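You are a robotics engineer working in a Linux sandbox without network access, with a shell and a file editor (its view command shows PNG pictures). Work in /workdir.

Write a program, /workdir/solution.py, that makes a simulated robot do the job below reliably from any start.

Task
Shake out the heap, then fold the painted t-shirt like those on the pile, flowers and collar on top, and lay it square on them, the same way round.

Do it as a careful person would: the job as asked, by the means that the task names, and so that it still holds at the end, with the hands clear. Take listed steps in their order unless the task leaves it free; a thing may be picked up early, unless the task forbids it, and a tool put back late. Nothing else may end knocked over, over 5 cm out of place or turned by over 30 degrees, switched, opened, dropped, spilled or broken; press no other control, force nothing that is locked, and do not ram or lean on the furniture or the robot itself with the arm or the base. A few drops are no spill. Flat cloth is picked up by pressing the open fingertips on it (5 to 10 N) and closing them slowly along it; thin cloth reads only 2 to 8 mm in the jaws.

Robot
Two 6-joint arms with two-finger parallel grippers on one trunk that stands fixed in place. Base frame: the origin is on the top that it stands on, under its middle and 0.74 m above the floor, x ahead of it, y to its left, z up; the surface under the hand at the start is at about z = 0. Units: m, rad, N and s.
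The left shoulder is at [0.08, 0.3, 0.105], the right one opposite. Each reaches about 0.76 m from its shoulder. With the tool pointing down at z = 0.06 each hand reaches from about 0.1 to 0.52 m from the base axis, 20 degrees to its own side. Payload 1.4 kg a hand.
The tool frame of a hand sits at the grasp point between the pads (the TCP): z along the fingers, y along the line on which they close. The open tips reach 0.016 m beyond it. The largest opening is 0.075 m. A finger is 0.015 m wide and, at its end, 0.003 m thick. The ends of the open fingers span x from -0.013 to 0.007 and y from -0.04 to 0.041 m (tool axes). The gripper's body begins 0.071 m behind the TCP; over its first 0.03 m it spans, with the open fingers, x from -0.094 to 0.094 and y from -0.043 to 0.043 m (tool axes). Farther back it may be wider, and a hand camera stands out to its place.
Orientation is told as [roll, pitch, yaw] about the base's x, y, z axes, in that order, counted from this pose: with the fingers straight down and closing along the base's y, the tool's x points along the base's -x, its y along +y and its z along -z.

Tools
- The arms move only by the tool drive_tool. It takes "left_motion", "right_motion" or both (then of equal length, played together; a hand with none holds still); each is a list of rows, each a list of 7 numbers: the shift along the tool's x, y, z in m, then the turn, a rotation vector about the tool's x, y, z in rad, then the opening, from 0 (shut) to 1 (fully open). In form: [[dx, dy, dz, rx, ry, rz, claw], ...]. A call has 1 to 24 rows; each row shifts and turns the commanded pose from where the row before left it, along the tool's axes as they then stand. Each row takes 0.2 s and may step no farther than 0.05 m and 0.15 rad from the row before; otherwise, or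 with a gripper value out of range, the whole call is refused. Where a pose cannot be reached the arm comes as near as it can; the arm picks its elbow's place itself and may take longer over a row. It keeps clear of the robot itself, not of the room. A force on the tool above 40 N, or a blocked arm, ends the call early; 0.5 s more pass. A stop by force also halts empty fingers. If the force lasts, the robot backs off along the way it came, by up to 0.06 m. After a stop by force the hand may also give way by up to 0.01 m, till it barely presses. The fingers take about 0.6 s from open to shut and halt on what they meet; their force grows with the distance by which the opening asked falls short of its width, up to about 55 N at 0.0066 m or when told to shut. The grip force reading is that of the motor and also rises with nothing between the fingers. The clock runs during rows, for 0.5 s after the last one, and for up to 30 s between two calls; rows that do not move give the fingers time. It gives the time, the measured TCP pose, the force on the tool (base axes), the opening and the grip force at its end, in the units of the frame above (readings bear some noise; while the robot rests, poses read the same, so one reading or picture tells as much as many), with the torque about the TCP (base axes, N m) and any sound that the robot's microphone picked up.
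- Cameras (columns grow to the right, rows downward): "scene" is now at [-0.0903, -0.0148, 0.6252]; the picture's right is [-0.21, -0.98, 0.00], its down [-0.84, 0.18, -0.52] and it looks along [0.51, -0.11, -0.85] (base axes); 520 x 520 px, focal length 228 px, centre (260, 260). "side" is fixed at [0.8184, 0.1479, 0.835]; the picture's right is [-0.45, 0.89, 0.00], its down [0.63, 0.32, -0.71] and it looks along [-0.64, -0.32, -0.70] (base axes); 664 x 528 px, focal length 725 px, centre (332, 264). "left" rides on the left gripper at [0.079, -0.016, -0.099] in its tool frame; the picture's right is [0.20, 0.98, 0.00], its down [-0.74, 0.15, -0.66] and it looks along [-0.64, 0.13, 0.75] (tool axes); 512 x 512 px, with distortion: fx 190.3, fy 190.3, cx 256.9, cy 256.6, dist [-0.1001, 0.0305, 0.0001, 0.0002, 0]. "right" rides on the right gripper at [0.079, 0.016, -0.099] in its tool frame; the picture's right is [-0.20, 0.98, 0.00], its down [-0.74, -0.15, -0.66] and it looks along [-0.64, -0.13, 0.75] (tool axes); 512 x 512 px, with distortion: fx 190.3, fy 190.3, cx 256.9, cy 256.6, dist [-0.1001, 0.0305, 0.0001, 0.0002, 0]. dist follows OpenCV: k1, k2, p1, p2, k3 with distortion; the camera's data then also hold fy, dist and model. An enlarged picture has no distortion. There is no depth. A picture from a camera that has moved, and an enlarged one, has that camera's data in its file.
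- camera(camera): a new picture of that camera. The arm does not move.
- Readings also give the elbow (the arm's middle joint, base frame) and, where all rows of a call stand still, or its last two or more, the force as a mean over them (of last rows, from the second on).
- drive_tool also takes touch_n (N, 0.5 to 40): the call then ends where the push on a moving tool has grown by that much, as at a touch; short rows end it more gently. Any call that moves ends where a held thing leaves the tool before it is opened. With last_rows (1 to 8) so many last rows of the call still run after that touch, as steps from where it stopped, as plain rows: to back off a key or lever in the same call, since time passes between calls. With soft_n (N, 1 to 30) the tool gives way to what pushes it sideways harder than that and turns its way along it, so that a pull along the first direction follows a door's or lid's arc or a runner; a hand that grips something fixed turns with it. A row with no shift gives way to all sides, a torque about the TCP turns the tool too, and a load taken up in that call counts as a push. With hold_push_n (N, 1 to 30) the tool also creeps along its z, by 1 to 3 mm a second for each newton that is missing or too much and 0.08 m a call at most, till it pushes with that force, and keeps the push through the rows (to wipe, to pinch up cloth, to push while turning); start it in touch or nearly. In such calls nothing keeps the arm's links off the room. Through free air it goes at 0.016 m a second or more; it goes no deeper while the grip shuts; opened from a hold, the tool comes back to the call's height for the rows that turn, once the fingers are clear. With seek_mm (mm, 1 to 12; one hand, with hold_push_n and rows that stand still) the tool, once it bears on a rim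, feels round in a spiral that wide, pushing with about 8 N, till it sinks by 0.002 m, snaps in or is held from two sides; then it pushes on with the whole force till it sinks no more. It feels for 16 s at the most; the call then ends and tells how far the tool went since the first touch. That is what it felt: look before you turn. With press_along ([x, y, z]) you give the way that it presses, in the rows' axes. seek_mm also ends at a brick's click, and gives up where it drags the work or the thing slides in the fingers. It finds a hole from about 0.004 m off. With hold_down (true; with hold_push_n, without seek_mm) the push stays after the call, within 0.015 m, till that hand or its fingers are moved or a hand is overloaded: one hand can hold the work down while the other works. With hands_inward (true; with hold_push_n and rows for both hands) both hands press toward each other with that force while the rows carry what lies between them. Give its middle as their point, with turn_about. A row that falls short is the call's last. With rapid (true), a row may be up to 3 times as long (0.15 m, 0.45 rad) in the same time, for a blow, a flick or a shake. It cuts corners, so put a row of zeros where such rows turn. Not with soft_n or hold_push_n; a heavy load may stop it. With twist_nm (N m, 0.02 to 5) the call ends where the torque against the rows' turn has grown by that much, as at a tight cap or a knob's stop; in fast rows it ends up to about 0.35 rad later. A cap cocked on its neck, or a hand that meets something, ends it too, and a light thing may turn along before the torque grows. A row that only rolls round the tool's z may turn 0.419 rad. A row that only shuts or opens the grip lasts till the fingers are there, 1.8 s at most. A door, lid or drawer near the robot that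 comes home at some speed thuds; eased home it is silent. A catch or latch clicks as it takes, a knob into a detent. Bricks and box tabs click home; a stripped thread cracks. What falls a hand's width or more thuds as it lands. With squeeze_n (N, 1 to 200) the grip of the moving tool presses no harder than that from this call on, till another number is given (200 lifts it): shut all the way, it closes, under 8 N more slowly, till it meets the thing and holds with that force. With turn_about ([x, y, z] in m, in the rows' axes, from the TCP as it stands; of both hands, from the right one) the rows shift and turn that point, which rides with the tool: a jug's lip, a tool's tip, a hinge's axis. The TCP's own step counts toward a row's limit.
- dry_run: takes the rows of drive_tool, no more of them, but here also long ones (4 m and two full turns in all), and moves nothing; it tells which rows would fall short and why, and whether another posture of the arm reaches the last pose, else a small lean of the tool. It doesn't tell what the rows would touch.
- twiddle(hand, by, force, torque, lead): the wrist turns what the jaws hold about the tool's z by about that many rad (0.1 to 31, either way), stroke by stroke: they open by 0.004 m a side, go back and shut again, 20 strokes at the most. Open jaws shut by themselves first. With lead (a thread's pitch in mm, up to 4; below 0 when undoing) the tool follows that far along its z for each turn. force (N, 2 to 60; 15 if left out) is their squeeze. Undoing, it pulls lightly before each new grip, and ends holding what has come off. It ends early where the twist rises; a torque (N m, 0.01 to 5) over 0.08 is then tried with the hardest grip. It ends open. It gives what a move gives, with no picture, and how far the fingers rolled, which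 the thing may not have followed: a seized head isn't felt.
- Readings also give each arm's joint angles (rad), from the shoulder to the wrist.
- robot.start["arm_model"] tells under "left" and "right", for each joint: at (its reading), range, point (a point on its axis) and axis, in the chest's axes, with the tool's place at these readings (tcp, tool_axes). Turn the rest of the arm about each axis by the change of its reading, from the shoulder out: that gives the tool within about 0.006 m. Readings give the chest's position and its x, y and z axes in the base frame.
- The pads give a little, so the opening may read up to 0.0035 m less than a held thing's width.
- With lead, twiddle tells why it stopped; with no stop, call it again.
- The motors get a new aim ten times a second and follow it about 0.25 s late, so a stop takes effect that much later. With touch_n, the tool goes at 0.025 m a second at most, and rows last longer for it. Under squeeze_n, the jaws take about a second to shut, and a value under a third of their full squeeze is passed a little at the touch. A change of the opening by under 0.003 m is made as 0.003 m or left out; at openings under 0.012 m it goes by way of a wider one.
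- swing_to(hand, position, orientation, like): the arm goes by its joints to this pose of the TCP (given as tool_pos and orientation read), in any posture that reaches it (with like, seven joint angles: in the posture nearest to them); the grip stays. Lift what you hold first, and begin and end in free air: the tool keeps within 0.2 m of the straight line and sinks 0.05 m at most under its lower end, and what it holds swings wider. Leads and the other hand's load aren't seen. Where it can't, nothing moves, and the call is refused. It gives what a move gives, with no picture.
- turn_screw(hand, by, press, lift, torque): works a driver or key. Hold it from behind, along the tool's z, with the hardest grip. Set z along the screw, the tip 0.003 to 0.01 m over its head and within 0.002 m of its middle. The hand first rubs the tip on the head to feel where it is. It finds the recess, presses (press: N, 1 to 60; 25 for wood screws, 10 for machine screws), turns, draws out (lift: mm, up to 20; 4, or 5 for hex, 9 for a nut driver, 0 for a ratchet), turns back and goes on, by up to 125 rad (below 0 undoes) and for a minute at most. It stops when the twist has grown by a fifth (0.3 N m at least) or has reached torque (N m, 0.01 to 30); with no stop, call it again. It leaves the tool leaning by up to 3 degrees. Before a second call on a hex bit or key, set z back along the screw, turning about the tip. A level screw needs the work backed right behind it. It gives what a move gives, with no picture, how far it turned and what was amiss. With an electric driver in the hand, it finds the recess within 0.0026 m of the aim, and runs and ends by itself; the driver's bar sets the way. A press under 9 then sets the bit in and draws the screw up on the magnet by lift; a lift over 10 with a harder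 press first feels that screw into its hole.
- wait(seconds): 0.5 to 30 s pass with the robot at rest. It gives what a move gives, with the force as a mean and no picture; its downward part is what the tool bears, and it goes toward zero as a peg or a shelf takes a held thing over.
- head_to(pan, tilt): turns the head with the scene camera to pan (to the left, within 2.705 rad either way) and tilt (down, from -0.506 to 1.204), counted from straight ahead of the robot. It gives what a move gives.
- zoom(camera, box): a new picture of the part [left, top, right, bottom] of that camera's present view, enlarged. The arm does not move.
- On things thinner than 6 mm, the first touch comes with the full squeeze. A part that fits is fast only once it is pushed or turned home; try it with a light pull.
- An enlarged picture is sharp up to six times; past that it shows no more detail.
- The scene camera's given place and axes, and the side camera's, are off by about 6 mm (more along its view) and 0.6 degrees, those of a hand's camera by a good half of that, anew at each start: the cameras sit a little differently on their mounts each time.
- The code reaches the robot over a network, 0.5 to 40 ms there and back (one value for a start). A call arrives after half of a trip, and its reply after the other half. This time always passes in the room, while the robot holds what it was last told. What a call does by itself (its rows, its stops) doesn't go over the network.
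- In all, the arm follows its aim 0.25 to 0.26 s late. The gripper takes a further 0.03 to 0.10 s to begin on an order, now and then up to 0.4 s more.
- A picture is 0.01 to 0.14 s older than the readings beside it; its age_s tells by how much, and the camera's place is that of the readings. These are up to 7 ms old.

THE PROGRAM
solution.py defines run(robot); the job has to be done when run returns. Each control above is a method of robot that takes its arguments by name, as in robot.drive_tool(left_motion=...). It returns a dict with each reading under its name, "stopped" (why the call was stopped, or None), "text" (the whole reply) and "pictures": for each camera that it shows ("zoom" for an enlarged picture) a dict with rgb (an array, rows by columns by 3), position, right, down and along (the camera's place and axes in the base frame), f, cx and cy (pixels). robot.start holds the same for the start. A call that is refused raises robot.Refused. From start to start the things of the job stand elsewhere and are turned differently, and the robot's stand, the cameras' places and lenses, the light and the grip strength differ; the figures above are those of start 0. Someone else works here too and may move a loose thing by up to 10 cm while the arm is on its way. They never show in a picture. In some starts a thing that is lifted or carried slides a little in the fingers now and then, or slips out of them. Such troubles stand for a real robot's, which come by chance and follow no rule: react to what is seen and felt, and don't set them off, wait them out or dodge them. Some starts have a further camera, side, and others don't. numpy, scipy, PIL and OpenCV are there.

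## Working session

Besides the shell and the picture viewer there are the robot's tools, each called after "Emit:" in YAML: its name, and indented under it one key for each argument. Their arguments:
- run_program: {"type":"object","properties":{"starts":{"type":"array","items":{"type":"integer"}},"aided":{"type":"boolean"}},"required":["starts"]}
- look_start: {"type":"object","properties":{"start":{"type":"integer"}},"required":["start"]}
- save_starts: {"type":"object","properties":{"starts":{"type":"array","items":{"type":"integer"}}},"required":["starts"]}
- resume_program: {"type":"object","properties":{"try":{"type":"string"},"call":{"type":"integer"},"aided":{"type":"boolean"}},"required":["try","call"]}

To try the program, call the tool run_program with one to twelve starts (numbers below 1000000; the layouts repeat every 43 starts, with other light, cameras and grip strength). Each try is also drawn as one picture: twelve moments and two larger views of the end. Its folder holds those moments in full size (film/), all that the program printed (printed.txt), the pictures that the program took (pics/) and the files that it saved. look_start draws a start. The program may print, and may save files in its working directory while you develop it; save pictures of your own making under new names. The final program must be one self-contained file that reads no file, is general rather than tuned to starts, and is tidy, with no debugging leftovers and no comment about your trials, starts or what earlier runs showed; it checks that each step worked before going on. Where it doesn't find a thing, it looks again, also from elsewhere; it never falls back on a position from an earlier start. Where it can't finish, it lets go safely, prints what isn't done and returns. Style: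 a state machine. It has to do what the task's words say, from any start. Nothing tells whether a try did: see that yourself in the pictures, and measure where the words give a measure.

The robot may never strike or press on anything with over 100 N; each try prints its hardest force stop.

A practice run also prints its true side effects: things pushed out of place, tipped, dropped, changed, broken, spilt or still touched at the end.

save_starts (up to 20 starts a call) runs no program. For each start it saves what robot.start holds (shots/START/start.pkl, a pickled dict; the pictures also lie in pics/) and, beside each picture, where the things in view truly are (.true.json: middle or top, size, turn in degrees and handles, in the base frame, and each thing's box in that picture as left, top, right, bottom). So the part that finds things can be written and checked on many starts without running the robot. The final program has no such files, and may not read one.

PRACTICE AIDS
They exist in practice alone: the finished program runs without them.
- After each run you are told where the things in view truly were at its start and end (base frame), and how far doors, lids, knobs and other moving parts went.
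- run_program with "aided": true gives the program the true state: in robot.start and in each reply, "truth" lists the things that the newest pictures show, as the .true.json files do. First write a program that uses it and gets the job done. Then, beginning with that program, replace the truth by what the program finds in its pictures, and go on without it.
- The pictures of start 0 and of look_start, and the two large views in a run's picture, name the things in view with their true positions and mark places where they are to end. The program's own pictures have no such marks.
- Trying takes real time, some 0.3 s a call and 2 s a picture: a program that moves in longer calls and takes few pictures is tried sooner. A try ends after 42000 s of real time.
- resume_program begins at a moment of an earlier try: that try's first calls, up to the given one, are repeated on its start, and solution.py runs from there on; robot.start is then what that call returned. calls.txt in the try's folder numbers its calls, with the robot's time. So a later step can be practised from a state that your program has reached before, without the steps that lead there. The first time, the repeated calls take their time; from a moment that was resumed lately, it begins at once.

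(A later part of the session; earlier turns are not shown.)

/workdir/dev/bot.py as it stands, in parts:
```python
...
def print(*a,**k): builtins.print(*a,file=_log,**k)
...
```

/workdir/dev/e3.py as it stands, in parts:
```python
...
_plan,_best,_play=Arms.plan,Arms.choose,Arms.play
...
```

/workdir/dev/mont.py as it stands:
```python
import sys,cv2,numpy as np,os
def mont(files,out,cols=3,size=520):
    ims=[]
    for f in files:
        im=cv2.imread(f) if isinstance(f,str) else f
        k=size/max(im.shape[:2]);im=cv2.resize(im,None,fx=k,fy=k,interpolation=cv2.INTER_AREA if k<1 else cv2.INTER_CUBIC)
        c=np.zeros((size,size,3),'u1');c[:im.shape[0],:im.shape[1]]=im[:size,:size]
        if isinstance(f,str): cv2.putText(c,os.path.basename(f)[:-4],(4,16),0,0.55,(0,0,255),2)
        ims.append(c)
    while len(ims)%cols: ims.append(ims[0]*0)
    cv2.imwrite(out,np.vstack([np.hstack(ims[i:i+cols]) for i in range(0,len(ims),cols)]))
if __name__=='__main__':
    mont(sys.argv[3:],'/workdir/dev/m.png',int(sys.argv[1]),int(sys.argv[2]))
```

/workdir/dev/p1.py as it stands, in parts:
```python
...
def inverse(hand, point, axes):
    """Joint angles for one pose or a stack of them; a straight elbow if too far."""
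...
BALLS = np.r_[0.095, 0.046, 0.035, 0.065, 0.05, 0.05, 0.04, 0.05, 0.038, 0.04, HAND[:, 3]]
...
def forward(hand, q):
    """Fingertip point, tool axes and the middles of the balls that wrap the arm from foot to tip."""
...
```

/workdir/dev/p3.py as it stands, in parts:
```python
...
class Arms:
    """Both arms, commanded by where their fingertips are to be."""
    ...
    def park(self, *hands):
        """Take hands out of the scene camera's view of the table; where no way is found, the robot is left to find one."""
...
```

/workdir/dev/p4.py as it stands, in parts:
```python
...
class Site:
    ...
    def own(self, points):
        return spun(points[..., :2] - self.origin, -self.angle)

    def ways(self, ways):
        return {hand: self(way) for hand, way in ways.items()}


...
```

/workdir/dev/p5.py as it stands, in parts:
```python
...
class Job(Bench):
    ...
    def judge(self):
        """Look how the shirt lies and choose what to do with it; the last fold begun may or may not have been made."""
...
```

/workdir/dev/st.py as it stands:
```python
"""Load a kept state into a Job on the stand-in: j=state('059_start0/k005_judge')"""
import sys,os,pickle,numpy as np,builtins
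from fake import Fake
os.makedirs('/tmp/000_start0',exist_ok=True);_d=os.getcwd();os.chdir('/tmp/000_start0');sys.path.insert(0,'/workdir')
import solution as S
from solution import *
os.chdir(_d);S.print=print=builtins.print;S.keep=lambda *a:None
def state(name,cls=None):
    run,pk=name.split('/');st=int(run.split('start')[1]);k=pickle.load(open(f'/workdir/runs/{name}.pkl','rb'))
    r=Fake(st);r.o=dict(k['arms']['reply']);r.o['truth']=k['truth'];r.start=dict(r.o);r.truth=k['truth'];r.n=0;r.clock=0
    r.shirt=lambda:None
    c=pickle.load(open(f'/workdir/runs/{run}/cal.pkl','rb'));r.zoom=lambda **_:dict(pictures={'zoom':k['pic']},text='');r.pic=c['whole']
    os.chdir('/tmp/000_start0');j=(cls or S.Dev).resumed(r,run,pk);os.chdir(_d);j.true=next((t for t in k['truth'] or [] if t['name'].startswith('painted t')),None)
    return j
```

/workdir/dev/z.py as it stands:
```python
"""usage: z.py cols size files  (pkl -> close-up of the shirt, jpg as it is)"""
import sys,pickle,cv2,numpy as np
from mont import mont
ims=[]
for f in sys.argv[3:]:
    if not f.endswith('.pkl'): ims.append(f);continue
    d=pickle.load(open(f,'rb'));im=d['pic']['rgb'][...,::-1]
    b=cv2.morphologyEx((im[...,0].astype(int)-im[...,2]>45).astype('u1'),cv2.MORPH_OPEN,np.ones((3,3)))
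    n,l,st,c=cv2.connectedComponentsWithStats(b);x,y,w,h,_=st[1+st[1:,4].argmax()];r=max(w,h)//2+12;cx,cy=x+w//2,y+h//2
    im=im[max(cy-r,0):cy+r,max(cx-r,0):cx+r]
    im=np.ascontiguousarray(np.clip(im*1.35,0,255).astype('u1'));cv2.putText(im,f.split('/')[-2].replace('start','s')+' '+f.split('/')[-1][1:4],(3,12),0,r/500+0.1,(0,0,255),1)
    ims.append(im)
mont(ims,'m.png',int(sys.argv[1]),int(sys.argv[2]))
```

View /workdir/dev/m.png

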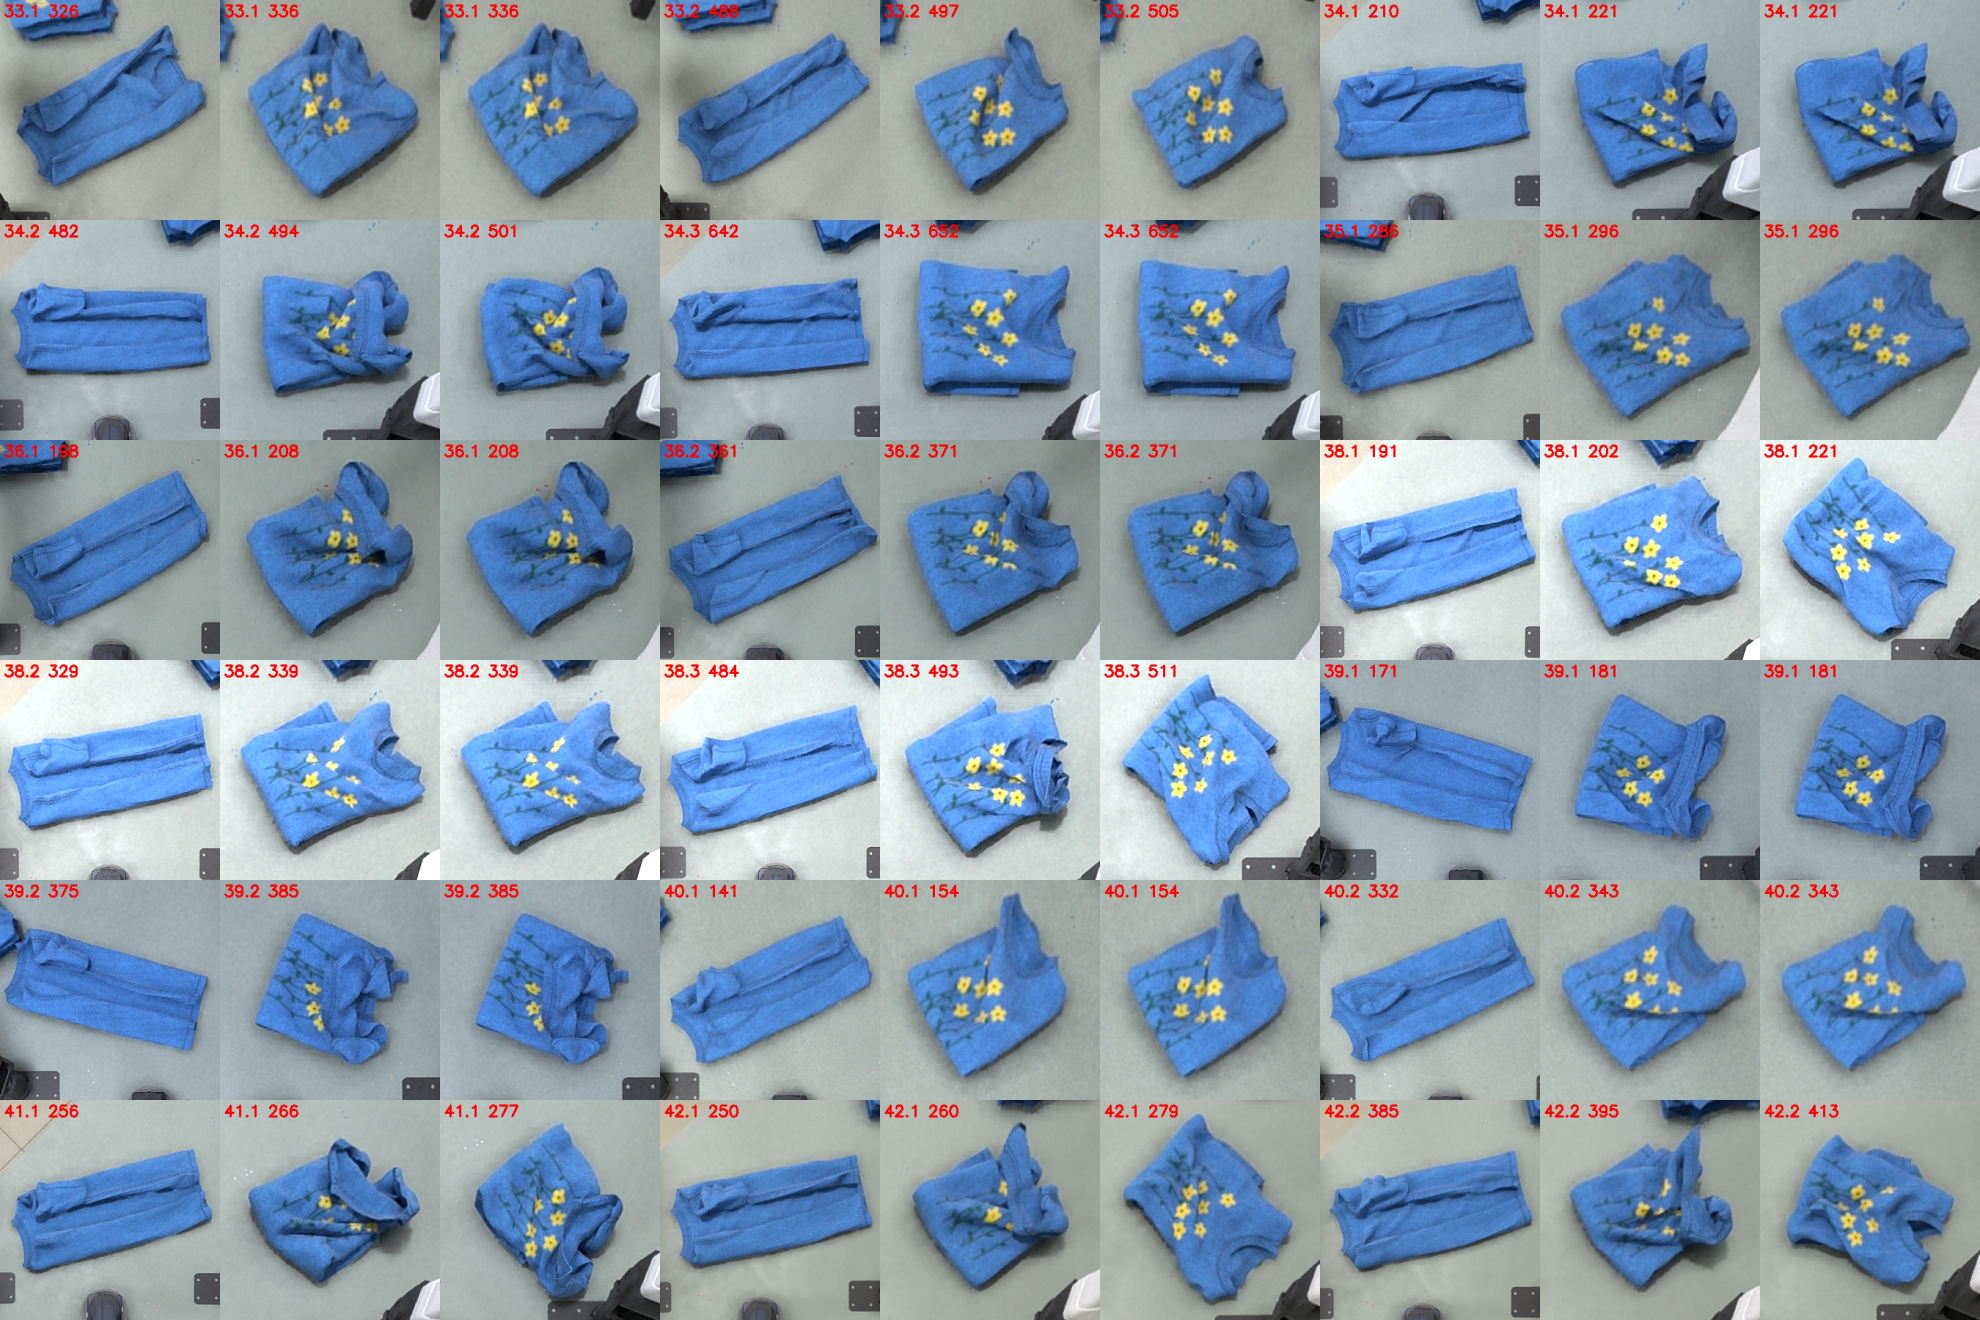

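```bash
cd /workdir/dev; for r in 097_start2 097_start29 098_start18 097_start8 096_start9 097_start4 097_start24 097_start17 098_start0 098_start32 095_start1; do echo "== $r"; awk '/^STATE fold_half/{p=1} /^STATE stack/{p=0} p||/^BOX/' ../runs/$r/log.txt | grep -E '^BOX|LANDING|course|drive_tool' | sed -E 's/drive_tool wall [0-9]+ dt //; s/ t [0-9.]+\]/]/' | awk '/^  \[/{n++; if(n<5||n>7) next} {print}' | cut -c1-170; done
```

```text
== 097_start2
BOX [0.279 0.001] 21.0 [0.18  0.429 0.948 0.002]
  course 1.0 8.2 0.0 [[0.0, 0.2, -1.6], [0.2, 0.1, 0.7]]
  course 1.2 16.5 0.0 [[-0.0, 0.2, -1.4], [0.1, -0.3, -1.4]]
  course 1.7 4.8 0.0 [[-0.0, -0.1, 1.2], [0.4, -0.1, -0.2]]
  course 3.5 18.7 0.019 [[0.2, -0.4, -1.2], [0.5, -0.2, -0.5]]
  course 5.1 5.4 0.0 [[-0.0, -0.1, 1.1], [0.4, -0.5, -0.9]]
  course 5.7 15.5 0.008 [[0.1, 0.3, 1.3], [0.1, -0.2, -1.2]]
  LANDING left x -0.073 closing [ 0.43 -0.9   0.  ] collar dir [-0.71  0.53 -0.46] fingers [-0.07 -0.66 -0.75]
  LANDING right x 0.065 closing [-0.81  0.58  0.  ] collar dir [0.63 0.71 0.3 ] fingers [ 0.31  0.52 -0.79]
  [166 5.0] L [0.2819, -0.221, 0.0784] F[-2.8, 7.0, -0.9] w 0.0039 R [0.4268, -0.1765, 0.0646] F[-3.6, 0.3, -1.2] w 0.0039
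  [167 1.2] L [0.3041, -0.279, 0.0604] F[-2.3, 8.8, -0.1] w 0.0039 R [0.4489, -0.2288, 0.0476] F[2.1, 0.3, -0.4] w 0.0039
  [168 2.1] L [0.321, -0.3275, 0.0969] F[-4.3, 8.2, -1.2] w 0.0304 R [0.4723, -0.2796, 0.094] F[-3.6, 1.3, -1.8] w 0.03
BOX [ 0.36  -0.208] -132.0 [0.176 0.217 0.913 0.025]
BOX [0.604 0.135] -200.0 [0.173 0.241 0.257 0.027]
== 097_start29
BOX [0.27  0.016] 16.0 [0.184 0.428 0.937 0.005]
  course 1.5 13.6 0.007 [[0.0, -0.0, -1.5], [0.2, -0.3, -0.9]]
  course 2.6 10.9 0.008 [[0.0, -0.0, -1.3], [0.4, -0.0, -0.1]]
  course 2.7 5.6 0.002 [[-0.0, -0.1, 1.2], [0.5, -0.1, -0.1]]
  LANDING left x -0.073 closing [ 0.58 -0.81  0.  ] collar dir [-0.81  0.46 -0.35] fingers [-0.09 -0.62 -0.78]
  LANDING right x 0.071 closing [-0.81  0.58  0.  ] collar dir [0.64 0.7  0.32] fingers [ 0.25  0.68 -0.69]
  [221 4.9] L [0.2525, -0.2102, 0.0772] F[-0.8, 4.9, -1.2] w 0.0034 R [0.4029, -0.1733, 0.0677] F[-3.2, 0.8, 1.0] w 0.0038
  [222 1.2] L [0.2701, -0.2683, 0.06] F[-2.5, 6.4, -0.8] w 0.0034 R [0.4178, -0.2284, 0.0446] F[-4.5, 1.5, 0.0] w 0.0034
  [223 2.1] L [0.2783, -0.3139, 0.0853] F[-0.6, 0.7, -0.3] w 0.03 R [0.435, -0.2753, 0.0949] F[-2.9, 0.8, -1.3] w 0.03
BOX [ 0.344 -0.201] -134.0 [0.173 0.203 0.937 0.033]
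== 098_start18
BOX [ 0.257 -0.007] 13.0 [0.177 0.421 0.956 0.004]
  course 1.3 13.9 0.008 [[-0.0, 0.2, -1.5], [0.1, -0.3, -1.2]]
  course 1.3 9.8 0.02 [[0.0, -0.0, -1.7], [0.2, 0.2, 0.8]]
  course 1.8 5.3 0.0 [[-0.0, -0.2, 1.5], [0.4, -0.0, -0.0]]
  course 5.2 4.5 0.008 [[-0.0, -0.1, 1.3], [0.3, -0.5, -1.0]]
  LANDING left x -0.06 closing [ 0.43 -0.9   0.  ] collar dir [-0.72  0.52 -0.46] fingers [-0.1  -0.64 -0.77]
  LANDING right x 0.061 closing [-0.81  0.58  0.  ] collar dir [0.65 0.61 0.46] fingers [ 0.28  0.72 -0.63]
  [168 5.2] L [0.2401, -0.1988, 0.0702] F[0.6, -6.0, 3.4] w 0.004 R [0.3609, -0.1994, 0.0609] F[-2.1, 1.3, -0.8] w 0.0029
  [169 1.1] L [0.2525, -0.2503, 0.048] F[-1.0, 3.7, 3.1] w 0.004 R [0.3699, -0.2506, 0.0422] F[-3.6, 2.0, -1.2] w 0.0029
  [170 2.6] L [0.2597, -0.3029, 0.0704] F[0.9, -2.2, -0.2] w 0.0302 R [0.3807, -0.3024, 0.0883] F[2.5, -2.0, 0.4] w 0.0295
BOX [ 0.295 -0.216] -138.0 [0.171 0.215 0.908 0.017]
== 097_start8
BOX [0.265 0.012] 14.0 [0.186 0.426 0.95  0.004]
  course 1.5 12.4 0.002 [[0.0, -0.0, -1.6], [0.2, -0.3, -1.1]]
  course 1.9 6.6 0.0 [[-0.0, -0.1, 1.3], [0.4, -0.0, -0.0]]
  course 2.4 8.4 0.0 [[0.0, 0.2, -1.6], [0.0, -0.0, 1.7]]
  course 4.3 9.9 0.016 [[0.1, 0.2, 1.3], [0.4, -0.0, -0.0]]
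  course 5.1 5.8 0.003 [[-0.0, -0.1, 1.3], [0.4, -0.5, -0.8]]
  LANDING left x -0.07 closing [ 0.58 -0.81  0.  ] collar dir [-0.6   0.59 -0.53] fingers [-0.14 -0.68 -0.72]
  LANDING right x 0.067 closing [-0.81  0.58  0.  ] collar dir [0.74 0.65 0.16] fingers [ 0.12  0.57 -0.82]
  [137 4.9] L [0.2396, -0.1911, 0.0756] F[2.0, -3.9, 0.9] w 0.0031 R [0.3824, -0.1784, 0.068] F[-2.3, 0.9, 1.1] w 0.0034
  [138 1.2] L [0.2571, -0.2462, 0.0502] F[-2.0, 8.0, 0.8] w 0.0031 R [0.3972, -0.2349, 0.0454] F[-4.8, 1.0, -0.9] w 0.0034
  [139 2.6] L [0.2673, -0.2957, 0.0864] F[0.1, -1.3, 2.4] w 0.0304 R [0.4139, -0.2815, 0.0918] F[2.7, -0.7, 0.1] w 0.0302
BOX [ 0.336 -0.207] -152.0 [0.181 0.235 0.887 0.011]
BOX [0.698 0.282] -105.0 [0.093 0.124 0.455 0.101]
== 096_start9
BOX [ 0.258 -0.032] 27.0 [0.182 0.423 0.947 0.001]
  course 1.0 20.2 0.001 [[-0.0, 0.2, -1.4], [0.0, -0.1, -1.3]]
  course 1.2 18.9 0.006 [[0.1, 0.3, 1.2], [0.0, -0.0, -1.3]]
  course 1.4 10.1 0.002 [[-0.0, 0.3, -1.6], [0.0, -0.0, 0.3]]
  course 2.2 6.8 0.004 [[0.1, -0.2, -1.1], [0.0, -0.3, 1.7]]
  course 2.7 4.9 0.003 [[0.1, 0.1, 0.8], [0.0, -0.3, 1.7]]
  course 5.1 5.9 0.0 [[0.1, 0.1, 0.8], [0.2, -0.6, -1.2]]
  course 5.8 35.8 0.021 [[0.2, -0.0, -0.2], [0.2, -0.6, -1.2]]
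  LANDING left x 0.075 closing [-0.41  0.91  0.  ] collar dir [ 0.8   0.04 -0.6 ] fingers [-0.44 -0.79 -0.42]
  LANDING right x -0.062 closing [-0.58  0.81  0.  ] collar dir [-0.66  0.75 -0.01] fingers [-0.23 -0.22 -0.95]
  [145 1.6] L [0.2532, 0.1552, 0.036] F[-0.5, 1.7, -0.9] w 0.0018 R [0.1389, 0.0828, 0.0424] F[-0.3, -1.6, -0.3] w 0.0035
  [146 4.8] L [0.4289, -0.1832, 0.0698] F[-3.9, 3.3, -0.2] w 0.0019 R [0.2993, -0.2482, 0.0737] F[-0.8, 0.5, 0.2] w 0.0034
  [147 1.3] L [0.4498, -0.2394, 0.048] F[3.3, -2.8, 0.7] w 0.0018 R [0.3255, -0.3007, 0.0481] F[1.5, 1.5, 1.0] w 0.0034
BOX [ 0.374 -0.234] -143.0 [0.179 0.237 0.84  0.007]
== 097_start4
BOX [0.269 0.01 ] 17.0 [0.208 0.425 0.912 0.004]
  course 0.7 8.0 0.0 [[-0.1, 0.2, -1.3], [0.0, -0.0, 1.3]]
  course 1.4 14.5 0.002 [[-0.0, 0.1, -1.3], [0.1, -0.4, -1.3]]
  course 1.8 12.8 0.003 [[0.0, 0.3, 1.5], [0.1, -0.3, -1.1]]
  course 2.1 45.8 0.026 [[-0.0, -0.1, 1.3], [0.5, 0.0, 0.0]]
  course 2.9 9.7 0.0 [[0.0, 0.1, 1.5], [0.4, -0.0, -0.1]]
  course 2.9 6.0 0.0 [[0.0, -0.2, -1.4], [0.5, -0.2, -0.4]]
  LANDING left x 0.086 closing [-0.56  0.83  0.  ] collar dir [ 0.58  0.38 -0.72] fingers [-0.33 -0.79 -0.52]
  LANDING right x -0.088 closing [0.25 0.97 0.  ] collar dir [-0.73  0.49  0.47] fingers [-0.35  0.33 -0.88]
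  [140 4.9] L [0.4146, -0.1523, 0.0736] F[-6.3, 3.2, 0.2] w 0.0041 R [0.2559, -0.1965, 0.0663] F[2.3, 1.7, 1.1] w 0.0032
  [141 1.3] L [0.4303, -0.2058, 0.0463] F[-0.6, -0.2, 1.3] w 0.0041 R [0.2754, -0.2537, 0.0396] F[-1.5, 1.2, 0.1] w 0.0032
  [142 2.7] L [0.4505, -0.2558, 0.0928] F[-4.3, 4.2, 1.4] w 0.0302 R [0.2858, -0.3008, 0.0869] F[-0.2, -1.5, -1.7] w 0.0299
BOX [ 0.321 -0.184] -162.0 [0.187 0.238 0.915 0.017]
== 097_start24
BOX [0.288 0.02 ] 28.0 [0.187 0.427 0.938 0.002]
  course 1.0 7.0 0.0 [[0.0, 0.2, -1.7], [0.0, 0.1, 1.3]]
  course 1.2 16.9 0.0 [[-0.0, 0.2, -1.5], [0.1, -0.3, -1.3]]
  course 4.4 4.8 0.012 [[0.0, -0.0, 1.0], [0.5, -0.3, -0.5]]
  course 4.6 12.3 0.015 [[0.0, -0.0, 1.1], [0.5, -0.0, -0.1]]
  LANDING left x 0.07 closing [-0.7   0.72  0.  ] collar dir [ 0.73  0.29 -0.62] fingers [-0.39 -0.73 -0.56]
  LANDING right x -0.072 closing [0.41 0.91 0.  ] collar dir [-0.74  0.54  0.4 ] fingers [-0.15  0.38 -0.91]
  [170 4.9] L [0.4454, -0.1104, 0.069] F[-7.2, 4.2, -0.3] w 0.0034 R [0.3277, -0.1881, 0.0669] F[-2.2, 0.4, -1.2] w 0.0036
  [171 1.2] L [0.474, -0.164, 0.0418] F[-8.0, 4.5, 1.2] w 0.0031 R [0.3549, -0.2417, 0.0441] F[-3.8, 0.0, 0.1] w 0.0036
  [172 12.4] L [0.5064, -0.2067, 0.0791] F[1.8, 0.0, 0.0] w 0.0302 R [0.3728, -0.285, 0.0943] F[2.2, -0.2, 1.3] w 0.0295
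BOX [ 0.382 -0.154] -153.0 [0.187 0.229 0.855 0.004]
== 097_start17
BOX [ 0.249 -0.008] 11.0 [0.194 0.427 0.924 0.013]
  course 1.0 5.6 0.016 [[-0.0, 0.2, -1.5], [-0.0, 0.1, 1.6]]
  course 1.4 229.4 0.06 [[-0.0, -0.1, 1.2], [0.3, -0.0, -0.1]]
  course 1.6 10.6 0.0 [[-0.0, 0.1, -1.3], [0.2, -0.3, -1.0]]
  course 3.9 4.6 0.001 [[-0.0, -0.1, 1.2], [0.3, -0.4, -1.0]]
  LANDING left x 0.076 closing [-0.56  0.83  0.  ] collar dir [ 0.81  0.47 -0.35] fingers [-0.04 -0.63 -0.77]
  LANDING right x -0.074 closing [-0.81 -0.58  0.  ] collar dir [ 0.39  0.91 -0.17] fingers [-0.14  0.24 -0.96]
  [176 4.9] L [0.3632, -0.1728, 0.0712] F[-0.9, 0.7, 0.9] w 0.0027 R [0.2193, -0.2237, 0.076] F[0.5, 1.5, 1.0] w 0.0055
  [177 1.1] L [0.3711, -0.2286, 0.0625] F[-6.2, 5.2, -1.7] w 0.0027 R [0.2338, -0.2831, 0.0444] F[1.5, 0.7, 2.3] w 0.0055
  [178 2.2] L [0.3863, -0.278, 0.0872] F[1.8, -1.9, 0.6] w 0.0296 R [0.2381, -0.3361, 0.0918] F[1.3, -0.8, 0.7] w 0.03
BOX [ 0.285 -0.215] -172.0 [0.183 0.21  0.82  0.006]
== 098_start0
BOX [ 0.28  -0.019] 10.0 [0.198 0.421 0.956 0.002]
  course 0.8 6.8 0.0 [[0.0, -0.0, -1.4], [0.1, 0.1, 0.9]]
  course 1.0 14.6 0.006 [[-0.0, 0.1, -1.3], [0.1, -0.3, -1.2]]
  course 1.5 6.2 0.0 [[0.0, -0.2, 1.7], [0.4, 0.0, 0.1]]
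  course 1.6 14.3 0.001 [[0.0, 0.3, 1.5], [0.1, -0.3, -1.2]]
  course 2.0 29.5 0.017 [[0.3, -0.3, -0.9], [0.4, -0.0, -0.1]]
  course 2.5 9.0 0.01 [[0.0, 0.1, 1.4], [0.3, 0.0, 0.1]]
  course 3.8 4.9 0.0 [[0.0, -0.2, 1.7], [0.3, -0.4, -0.9]]
  course 3.8 18.6 0.016 [[0.1, -0.3, -1.3], [0.3, -0.4, -0.9]]
  LANDING left x 0.077 closing [-0.7   0.72  0.  ] collar dir [ 0.67  0.52 -0.53] fingers [-0.03 -0.7  -0.72]
  LANDING right x -0.081 closing [-0.27  0.96  0.  ] collar dir [-0.77  0.46  0.44] fingers [ 0.04  0.76 -0.65]
  [167 4.9] L [0.3912, -0.1834, 0.0711] F[-3.2, 2.9, -0.5] w 0.0026 R [0.2427, -0.2343, 0.0691] F[0.0, 1.6, 1.8] w 0.0035
  [168 1.2] L [0.4013, -0.24, 0.0489] F[-7.8, 7.1, -0.3] w 0.0026 R [0.2518, -0.2921, 0.0456] F[0.6, 1.0, 1.6] w 0.0035
  [169 2.2] L [0.4144, -0.2899, 0.0823] F[5.7, -5.7, 0.0] w 0.0304 R [0.2572, -0.3388, 0.0914] F[-1.6, -0.5, -2.1] w 0.0298
BOX [ 0.321 -0.22 ] -173.0 [0.201 0.23  0.903 0.02 ]
== 098_start32
BOX [ 0.266 -0.013] 14.0 [0.188 0.421 0.961 0.003]
  course 0.9 6.3 0.0 [[-0.0, 0.2, -1.5], [0.1, 0.1, 0.8]]
  course 1.2 15.3 0.0 [[-0.0, 0.1, -1.5], [0.1, -0.3, -1.1]]
  course 1.6 5.0 0.0 [[-0.0, -0.2, 1.4], [0.4, -0.0, -0.1]]
  course 3.1 4.8 0.0 [[0.2, -0.4, -1.0], [0.4, -0.2, -0.4]]
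  course 3.8 15.2 0.008 [[0.1, 0.3, 1.4], [0.1, -0.2, -1.1]]
  course 3.9 5.0 0.006 [[-0.0, -0.2, 1.4], [0.3, -0.4, -0.9]]
  LANDING left x 0.068 closing [-0.7   0.72  0.  ] collar dir [ 0.7   0.56 -0.44] fingers [-0.11 -0.68 -0.72]
  LANDING right x -0.073 closing [-0.27  0.96  0.  ] collar dir [-0.75  0.47  0.45] fingers [ 0.07  0.77 -0.63]
  [189 4.9] L [0.3849, -0.1863, 0.0684] F[-7.5, 6.9, -1.3] w 0.0049 R [0.252, -0.2384, 0.0659] F[2.5, 1.1, 1.4] w 0.0054
  [190 1.0] L [0.3985, -0.2398, 0.0464] F[-7.1, 6.3, -0.5] w 0.0049 R [0.2626, -0.2892, 0.0353] F[-0.6, 2.4, 0.9] w 0.0054
  [191 2.1] L [0.4221, -0.2905, 0.0939] F[1.8, -1.7, -0.4] w 0.0299 R [0.2706, -0.3447, 0.088] F[-0.3, -0.9, -1.9] w 0.0295
BOX [ 0.312 -0.203] -170.0 [0.184 0.218 0.939 0.013]
== 095_start1
BOX [ 0.248 -0.032] 15.0 [0.191 0.423 0.947 0.003]
  course 0.9 8.2 0.003 [[0.0, 0.2, -1.7], [0.0, -0.0, 0.9]]
  course 1.2 17.3 0.0 [[-0.0, 0.2, -1.5], [0.1, -0.3, -1.2]]
  course 1.5 4.4 0.007 [[0.0, 0.1, 1.1], [0.3, -0.0, -0.1]]
  course 2.0 245.9 0.047 [[0.1, -0.2, -1.0], [0.1, -0.2, 1.9]]
  course 3.5 4.1 0.01 [[0.1, 0.1, 0.9], [0.2, -0.4, -1.1]]
  course 4.1 69.9 0.016 [[0.1, -0.0, -0.1], [0.2, -0.5, -1.1]]
  course 5.0 17.6 0.009 [[0.0, 0.3, 1.5], [0.1, -0.2, -1.2]]
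  LANDING left x 0.069 closing [-0.7   0.72  0.  ] collar dir [ 0.94  0.24 -0.24] fingers [-0.12 -0.77 -0.63]
  LANDING right x -0.072 closing [-0.27  0.96  0.  ] collar dir [-0.49  0.71  0.51] fingers [ 0.33  0.69 -0.64]
  [171 5.0] L [0.3757, -0.1978, 0.0647] F[-6.0, 6.2, -0.6] w 0.0029 R [0.2275, -0.2645, 0.0566] F[2.2, 0.0, 1.1] w 0.0052
  [172 1.5] L [0.3921, -0.2541, 0.0716] F[3.0, -3.6, 1.2] w 0.0029 R [0.2433, -0.3199, 0.0383] F[-0.2, 1.1, -0.4] w 0.0052
  [173 17.0] L [0.4124, -0.3062, 0.0812] F[-3.9, 6.1, -0.7] w 0.0295 R [0.2599, -0.3699, 0.085] F[-1.8, 4.0, -1.5] w 0.0302
BOX [ 0.3   -0.227] -175.0 [0.193 0.23  0.826 0.003]
```

```bash
cd /workdir/dev; cat > t78.py <<'E'
"""lowest hand parts through fold_half and the park after it, in the strip's frame"""
from st import *
for n in sys.argv[1:]:
    j=state(n);j.state='x';pr=print;S.print=lambda *a,**k:None;Arms.play=S._play;f=j.judge();fr=j.box.frame;print('==',n,f.__name__)
    cnt=[0]
    def play(s,ways,*a):
        cnt[0]+=1
        if cnt[0]>4:
          print(' call',cnt[0])
          for i in range(0,len(next(iter(ways.values()))),2 if cnt[0]==5 else 1):
            o=[]
            for h,w in ways.items():
                p,ax,_=w[i];b=forward(h,inverse(h,p,ax))[2];k=4+(b[4:-2,2]-BALLS[4:-2]).argmin()
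                o+=[h[0],(1000*np.r_[fr.own(p),p[2]]).round().astype(int),'ball',k,(1000*np.r_[fr.own(b[k]),b[k,2]-BALLS[k]]).round().astype(int)]
            print('  ',*o)
        S._play(s,ways,*a)
    Arms.play=play;f();j.arms.park()
E
ls ../runs/097_start2/k*top.jpg ../runs/097_start29/k*top.jpg ../runs/097_start8/k*top.jpg ../runs/098_start18/k*top.jpg; python3 t78.py 097_start2/k008_judge;  python3 z.py 4 420 ../runs/097_start{2,29,8}/k*top.jpg ../runs/098_start18/k*top.jpg
```

```text
../runs/097_start2/k009_top.jpg
../runs/097_start2/k011_top.jpg
../runs/097_start2/k015_top.jpg
../runs/097_start29/k015_top.jpg
../runs/097_start29/k017_top.jpg
../runs/097_start8/k007_top.jpg
../runs/097_start8/k009_top.jpg
../runs/097_start8/k013_top.jpg
../runs/098_start18/k009_top.jpg
../runs/098_start18/k011_top.jpg
== 097_start2/k008_judge fold_half
 call 5
   l [-70 162  41] ball 11 [-156  146   97] r [ 70 161  41] ball 16 [-21  65  97]
   l [-72 142  74] ball 11 [-156  122  131] r [ 67 139  73] ball 16 [-28  40 120]
   l [-73 115 105] ball 11 [-156   95  164] r [ 66 111 104] ball 16 [-33  12 145]
   l [-74  80 135] ball 13 [-109  100  195] r [ 66  77 134] ball 16 [-37 -19 172]
   l [-74  46 165] ball 13 [-110   72  223] r [ 66  43 163] ball 16 [-41 -50 200]
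   l [-75   3 164] ball 13 [-110   35  220] r [ 67   1 162] ball 16 [-45 -87 198]
   l [-75 -40 163] ball 13 [-111   -3  217] r [ 67 -42 161] ball 16 [ -50 -123  196]
   l [-75 -74 139] ball 13 [-111  -35  192] r [ 67 -76 138] ball 16 [ -52 -156  171]
   l [ -76 -109  116] ball 13 [-112  -66  167] r [  68 -110  115] ball 16 [ -53 -188  145]
   l [ -76 -144   92] ball 16 [-55  -8 137] r [  68 -145   91] ball 14 [  61 -223  121]
   l [ -76 -181   67] ball 16 [-54 -42 107] r [  68 -181   67] ball 14 [  62 -262   92]
 call 6
   l [ -75 -218   48] ball 16 [-53 -76  80] r [  70 -218   47] ball 14 [  62 -299   71]
   l [ -74 -237   41] ball 16 [-51 -94  68] r [  72 -236   40] ball 14 [  63 -317   65]
   l [ -72 -256   34] ball 16 [ -49 -111   56] r [  74 -255   33] ball 14 [  63 -335   58]
 call 7
   l [ -72 -256   34] ball 16 [ -49 -111   56] r [  74 -255   33] ball 14 [  63 -335   58]
   l [ -72 -256   34] ball 16 [ -49 -111   56] r [  74 -255   32] ball 14 [  63 -335   58]
   l [ -72 -256   34] ball 16 [ -49 -111   56] r [  74 -255   32] ball 14 [  63 -335   58]
   l [ -72 -272   35] ball 16 [ -49 -126   53] r [  74 -271   33] ball 14 [  65 -347   65]
   l [ -72 -289   36] ball 16 [ -49 -142   49] r [  74 -288   34] ball 14 [  67 -358   72]
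   l [ -72 -296   52] ball 16 [ -47 -148   57] r [  74 -295   50] ball 14 [  67 -365   89]
   l [ -72 -303   68] ball 16 [ -45 -154   64] r [  74 -303   66] ball 14 [  66 -371  106]
   l [ -72 -311   84] ball 16 [ -42 -162   72] r [  74 -310   82] ball 14 [  66 -378  123]
 call 8
   l [ -51 -301   84] ball 16 [ -28 -151   75] r [  78 -310   84] ball 14 [  69 -376  126]
   l [ -31 -291   85] ball 16 [ -13 -140   79] r [  81 -310   86] ball 14 [  72 -375  129]
   l [ -11 -280   85] ball 16 [   0 -129   82] r [  85 -310   88] ball 14 [  75 -374  132]
   l [   9 -268   86] ball 16 [  14 -118   85] r [  89 -310   90] ball 14 [  77 -372  135]
   l [  28 -256   86] ball 16 [  26 -106   88] r [  92 -309   92] ball 14 [  81 -371  138]
   l [  46 -243   86] ball 16 [ 39 -93  92] r [  96 -309   94] ball 14 [  86 -370  141]
   l [  64 -229   87] ball 16 [ 50 -80  95] r [ 100 -309   96] ball 14 [  88 -369  144]
   l [  82 -215   87] ball 16 [ 62 -67  99] r [ 104 -309   99] ball 14 [  91 -367  147]
   l [  99 -200   88] ball 16 [ 72 -54 102] r [ 108 -309  101] ball 14 [  94 -366  150]
   l [ 119 -180   88] ball 16 [ 84 -37 106] r [ 113 -308  103] ball 14 [  97 -364  154]
   l [ 145 -150   89] ball 16 [100 -11 113] r [ 120 -308  107] ball 14 [ 102 -360  159]
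   l [185 -96  91] ball 16 [122  32 123] r [ 133 -307  114] ball 16 [   0 -321  167]
   l [220 -29  92] ball 16 [139  83 136] r [ 148 -305  122] ball 16 [   9 -309  165]
   l [244  43  94] ball 16 [148 135 148] r [ 164 -303  131] ball 16 [  22 -296  167]
   l [255 118  96] ball 14 [259 151 159] r [ 181 -300  140] ball 16 [  37 -282  168]
   l [251 194  98] ball 14 [255 222 163] r [ 199 -297  150] ball 16 [  54 -267  168]
   l [232 267 100] ball 13 [224 243 166] r [ 218 -293  160] ball 16 [  74 -251  167]
```

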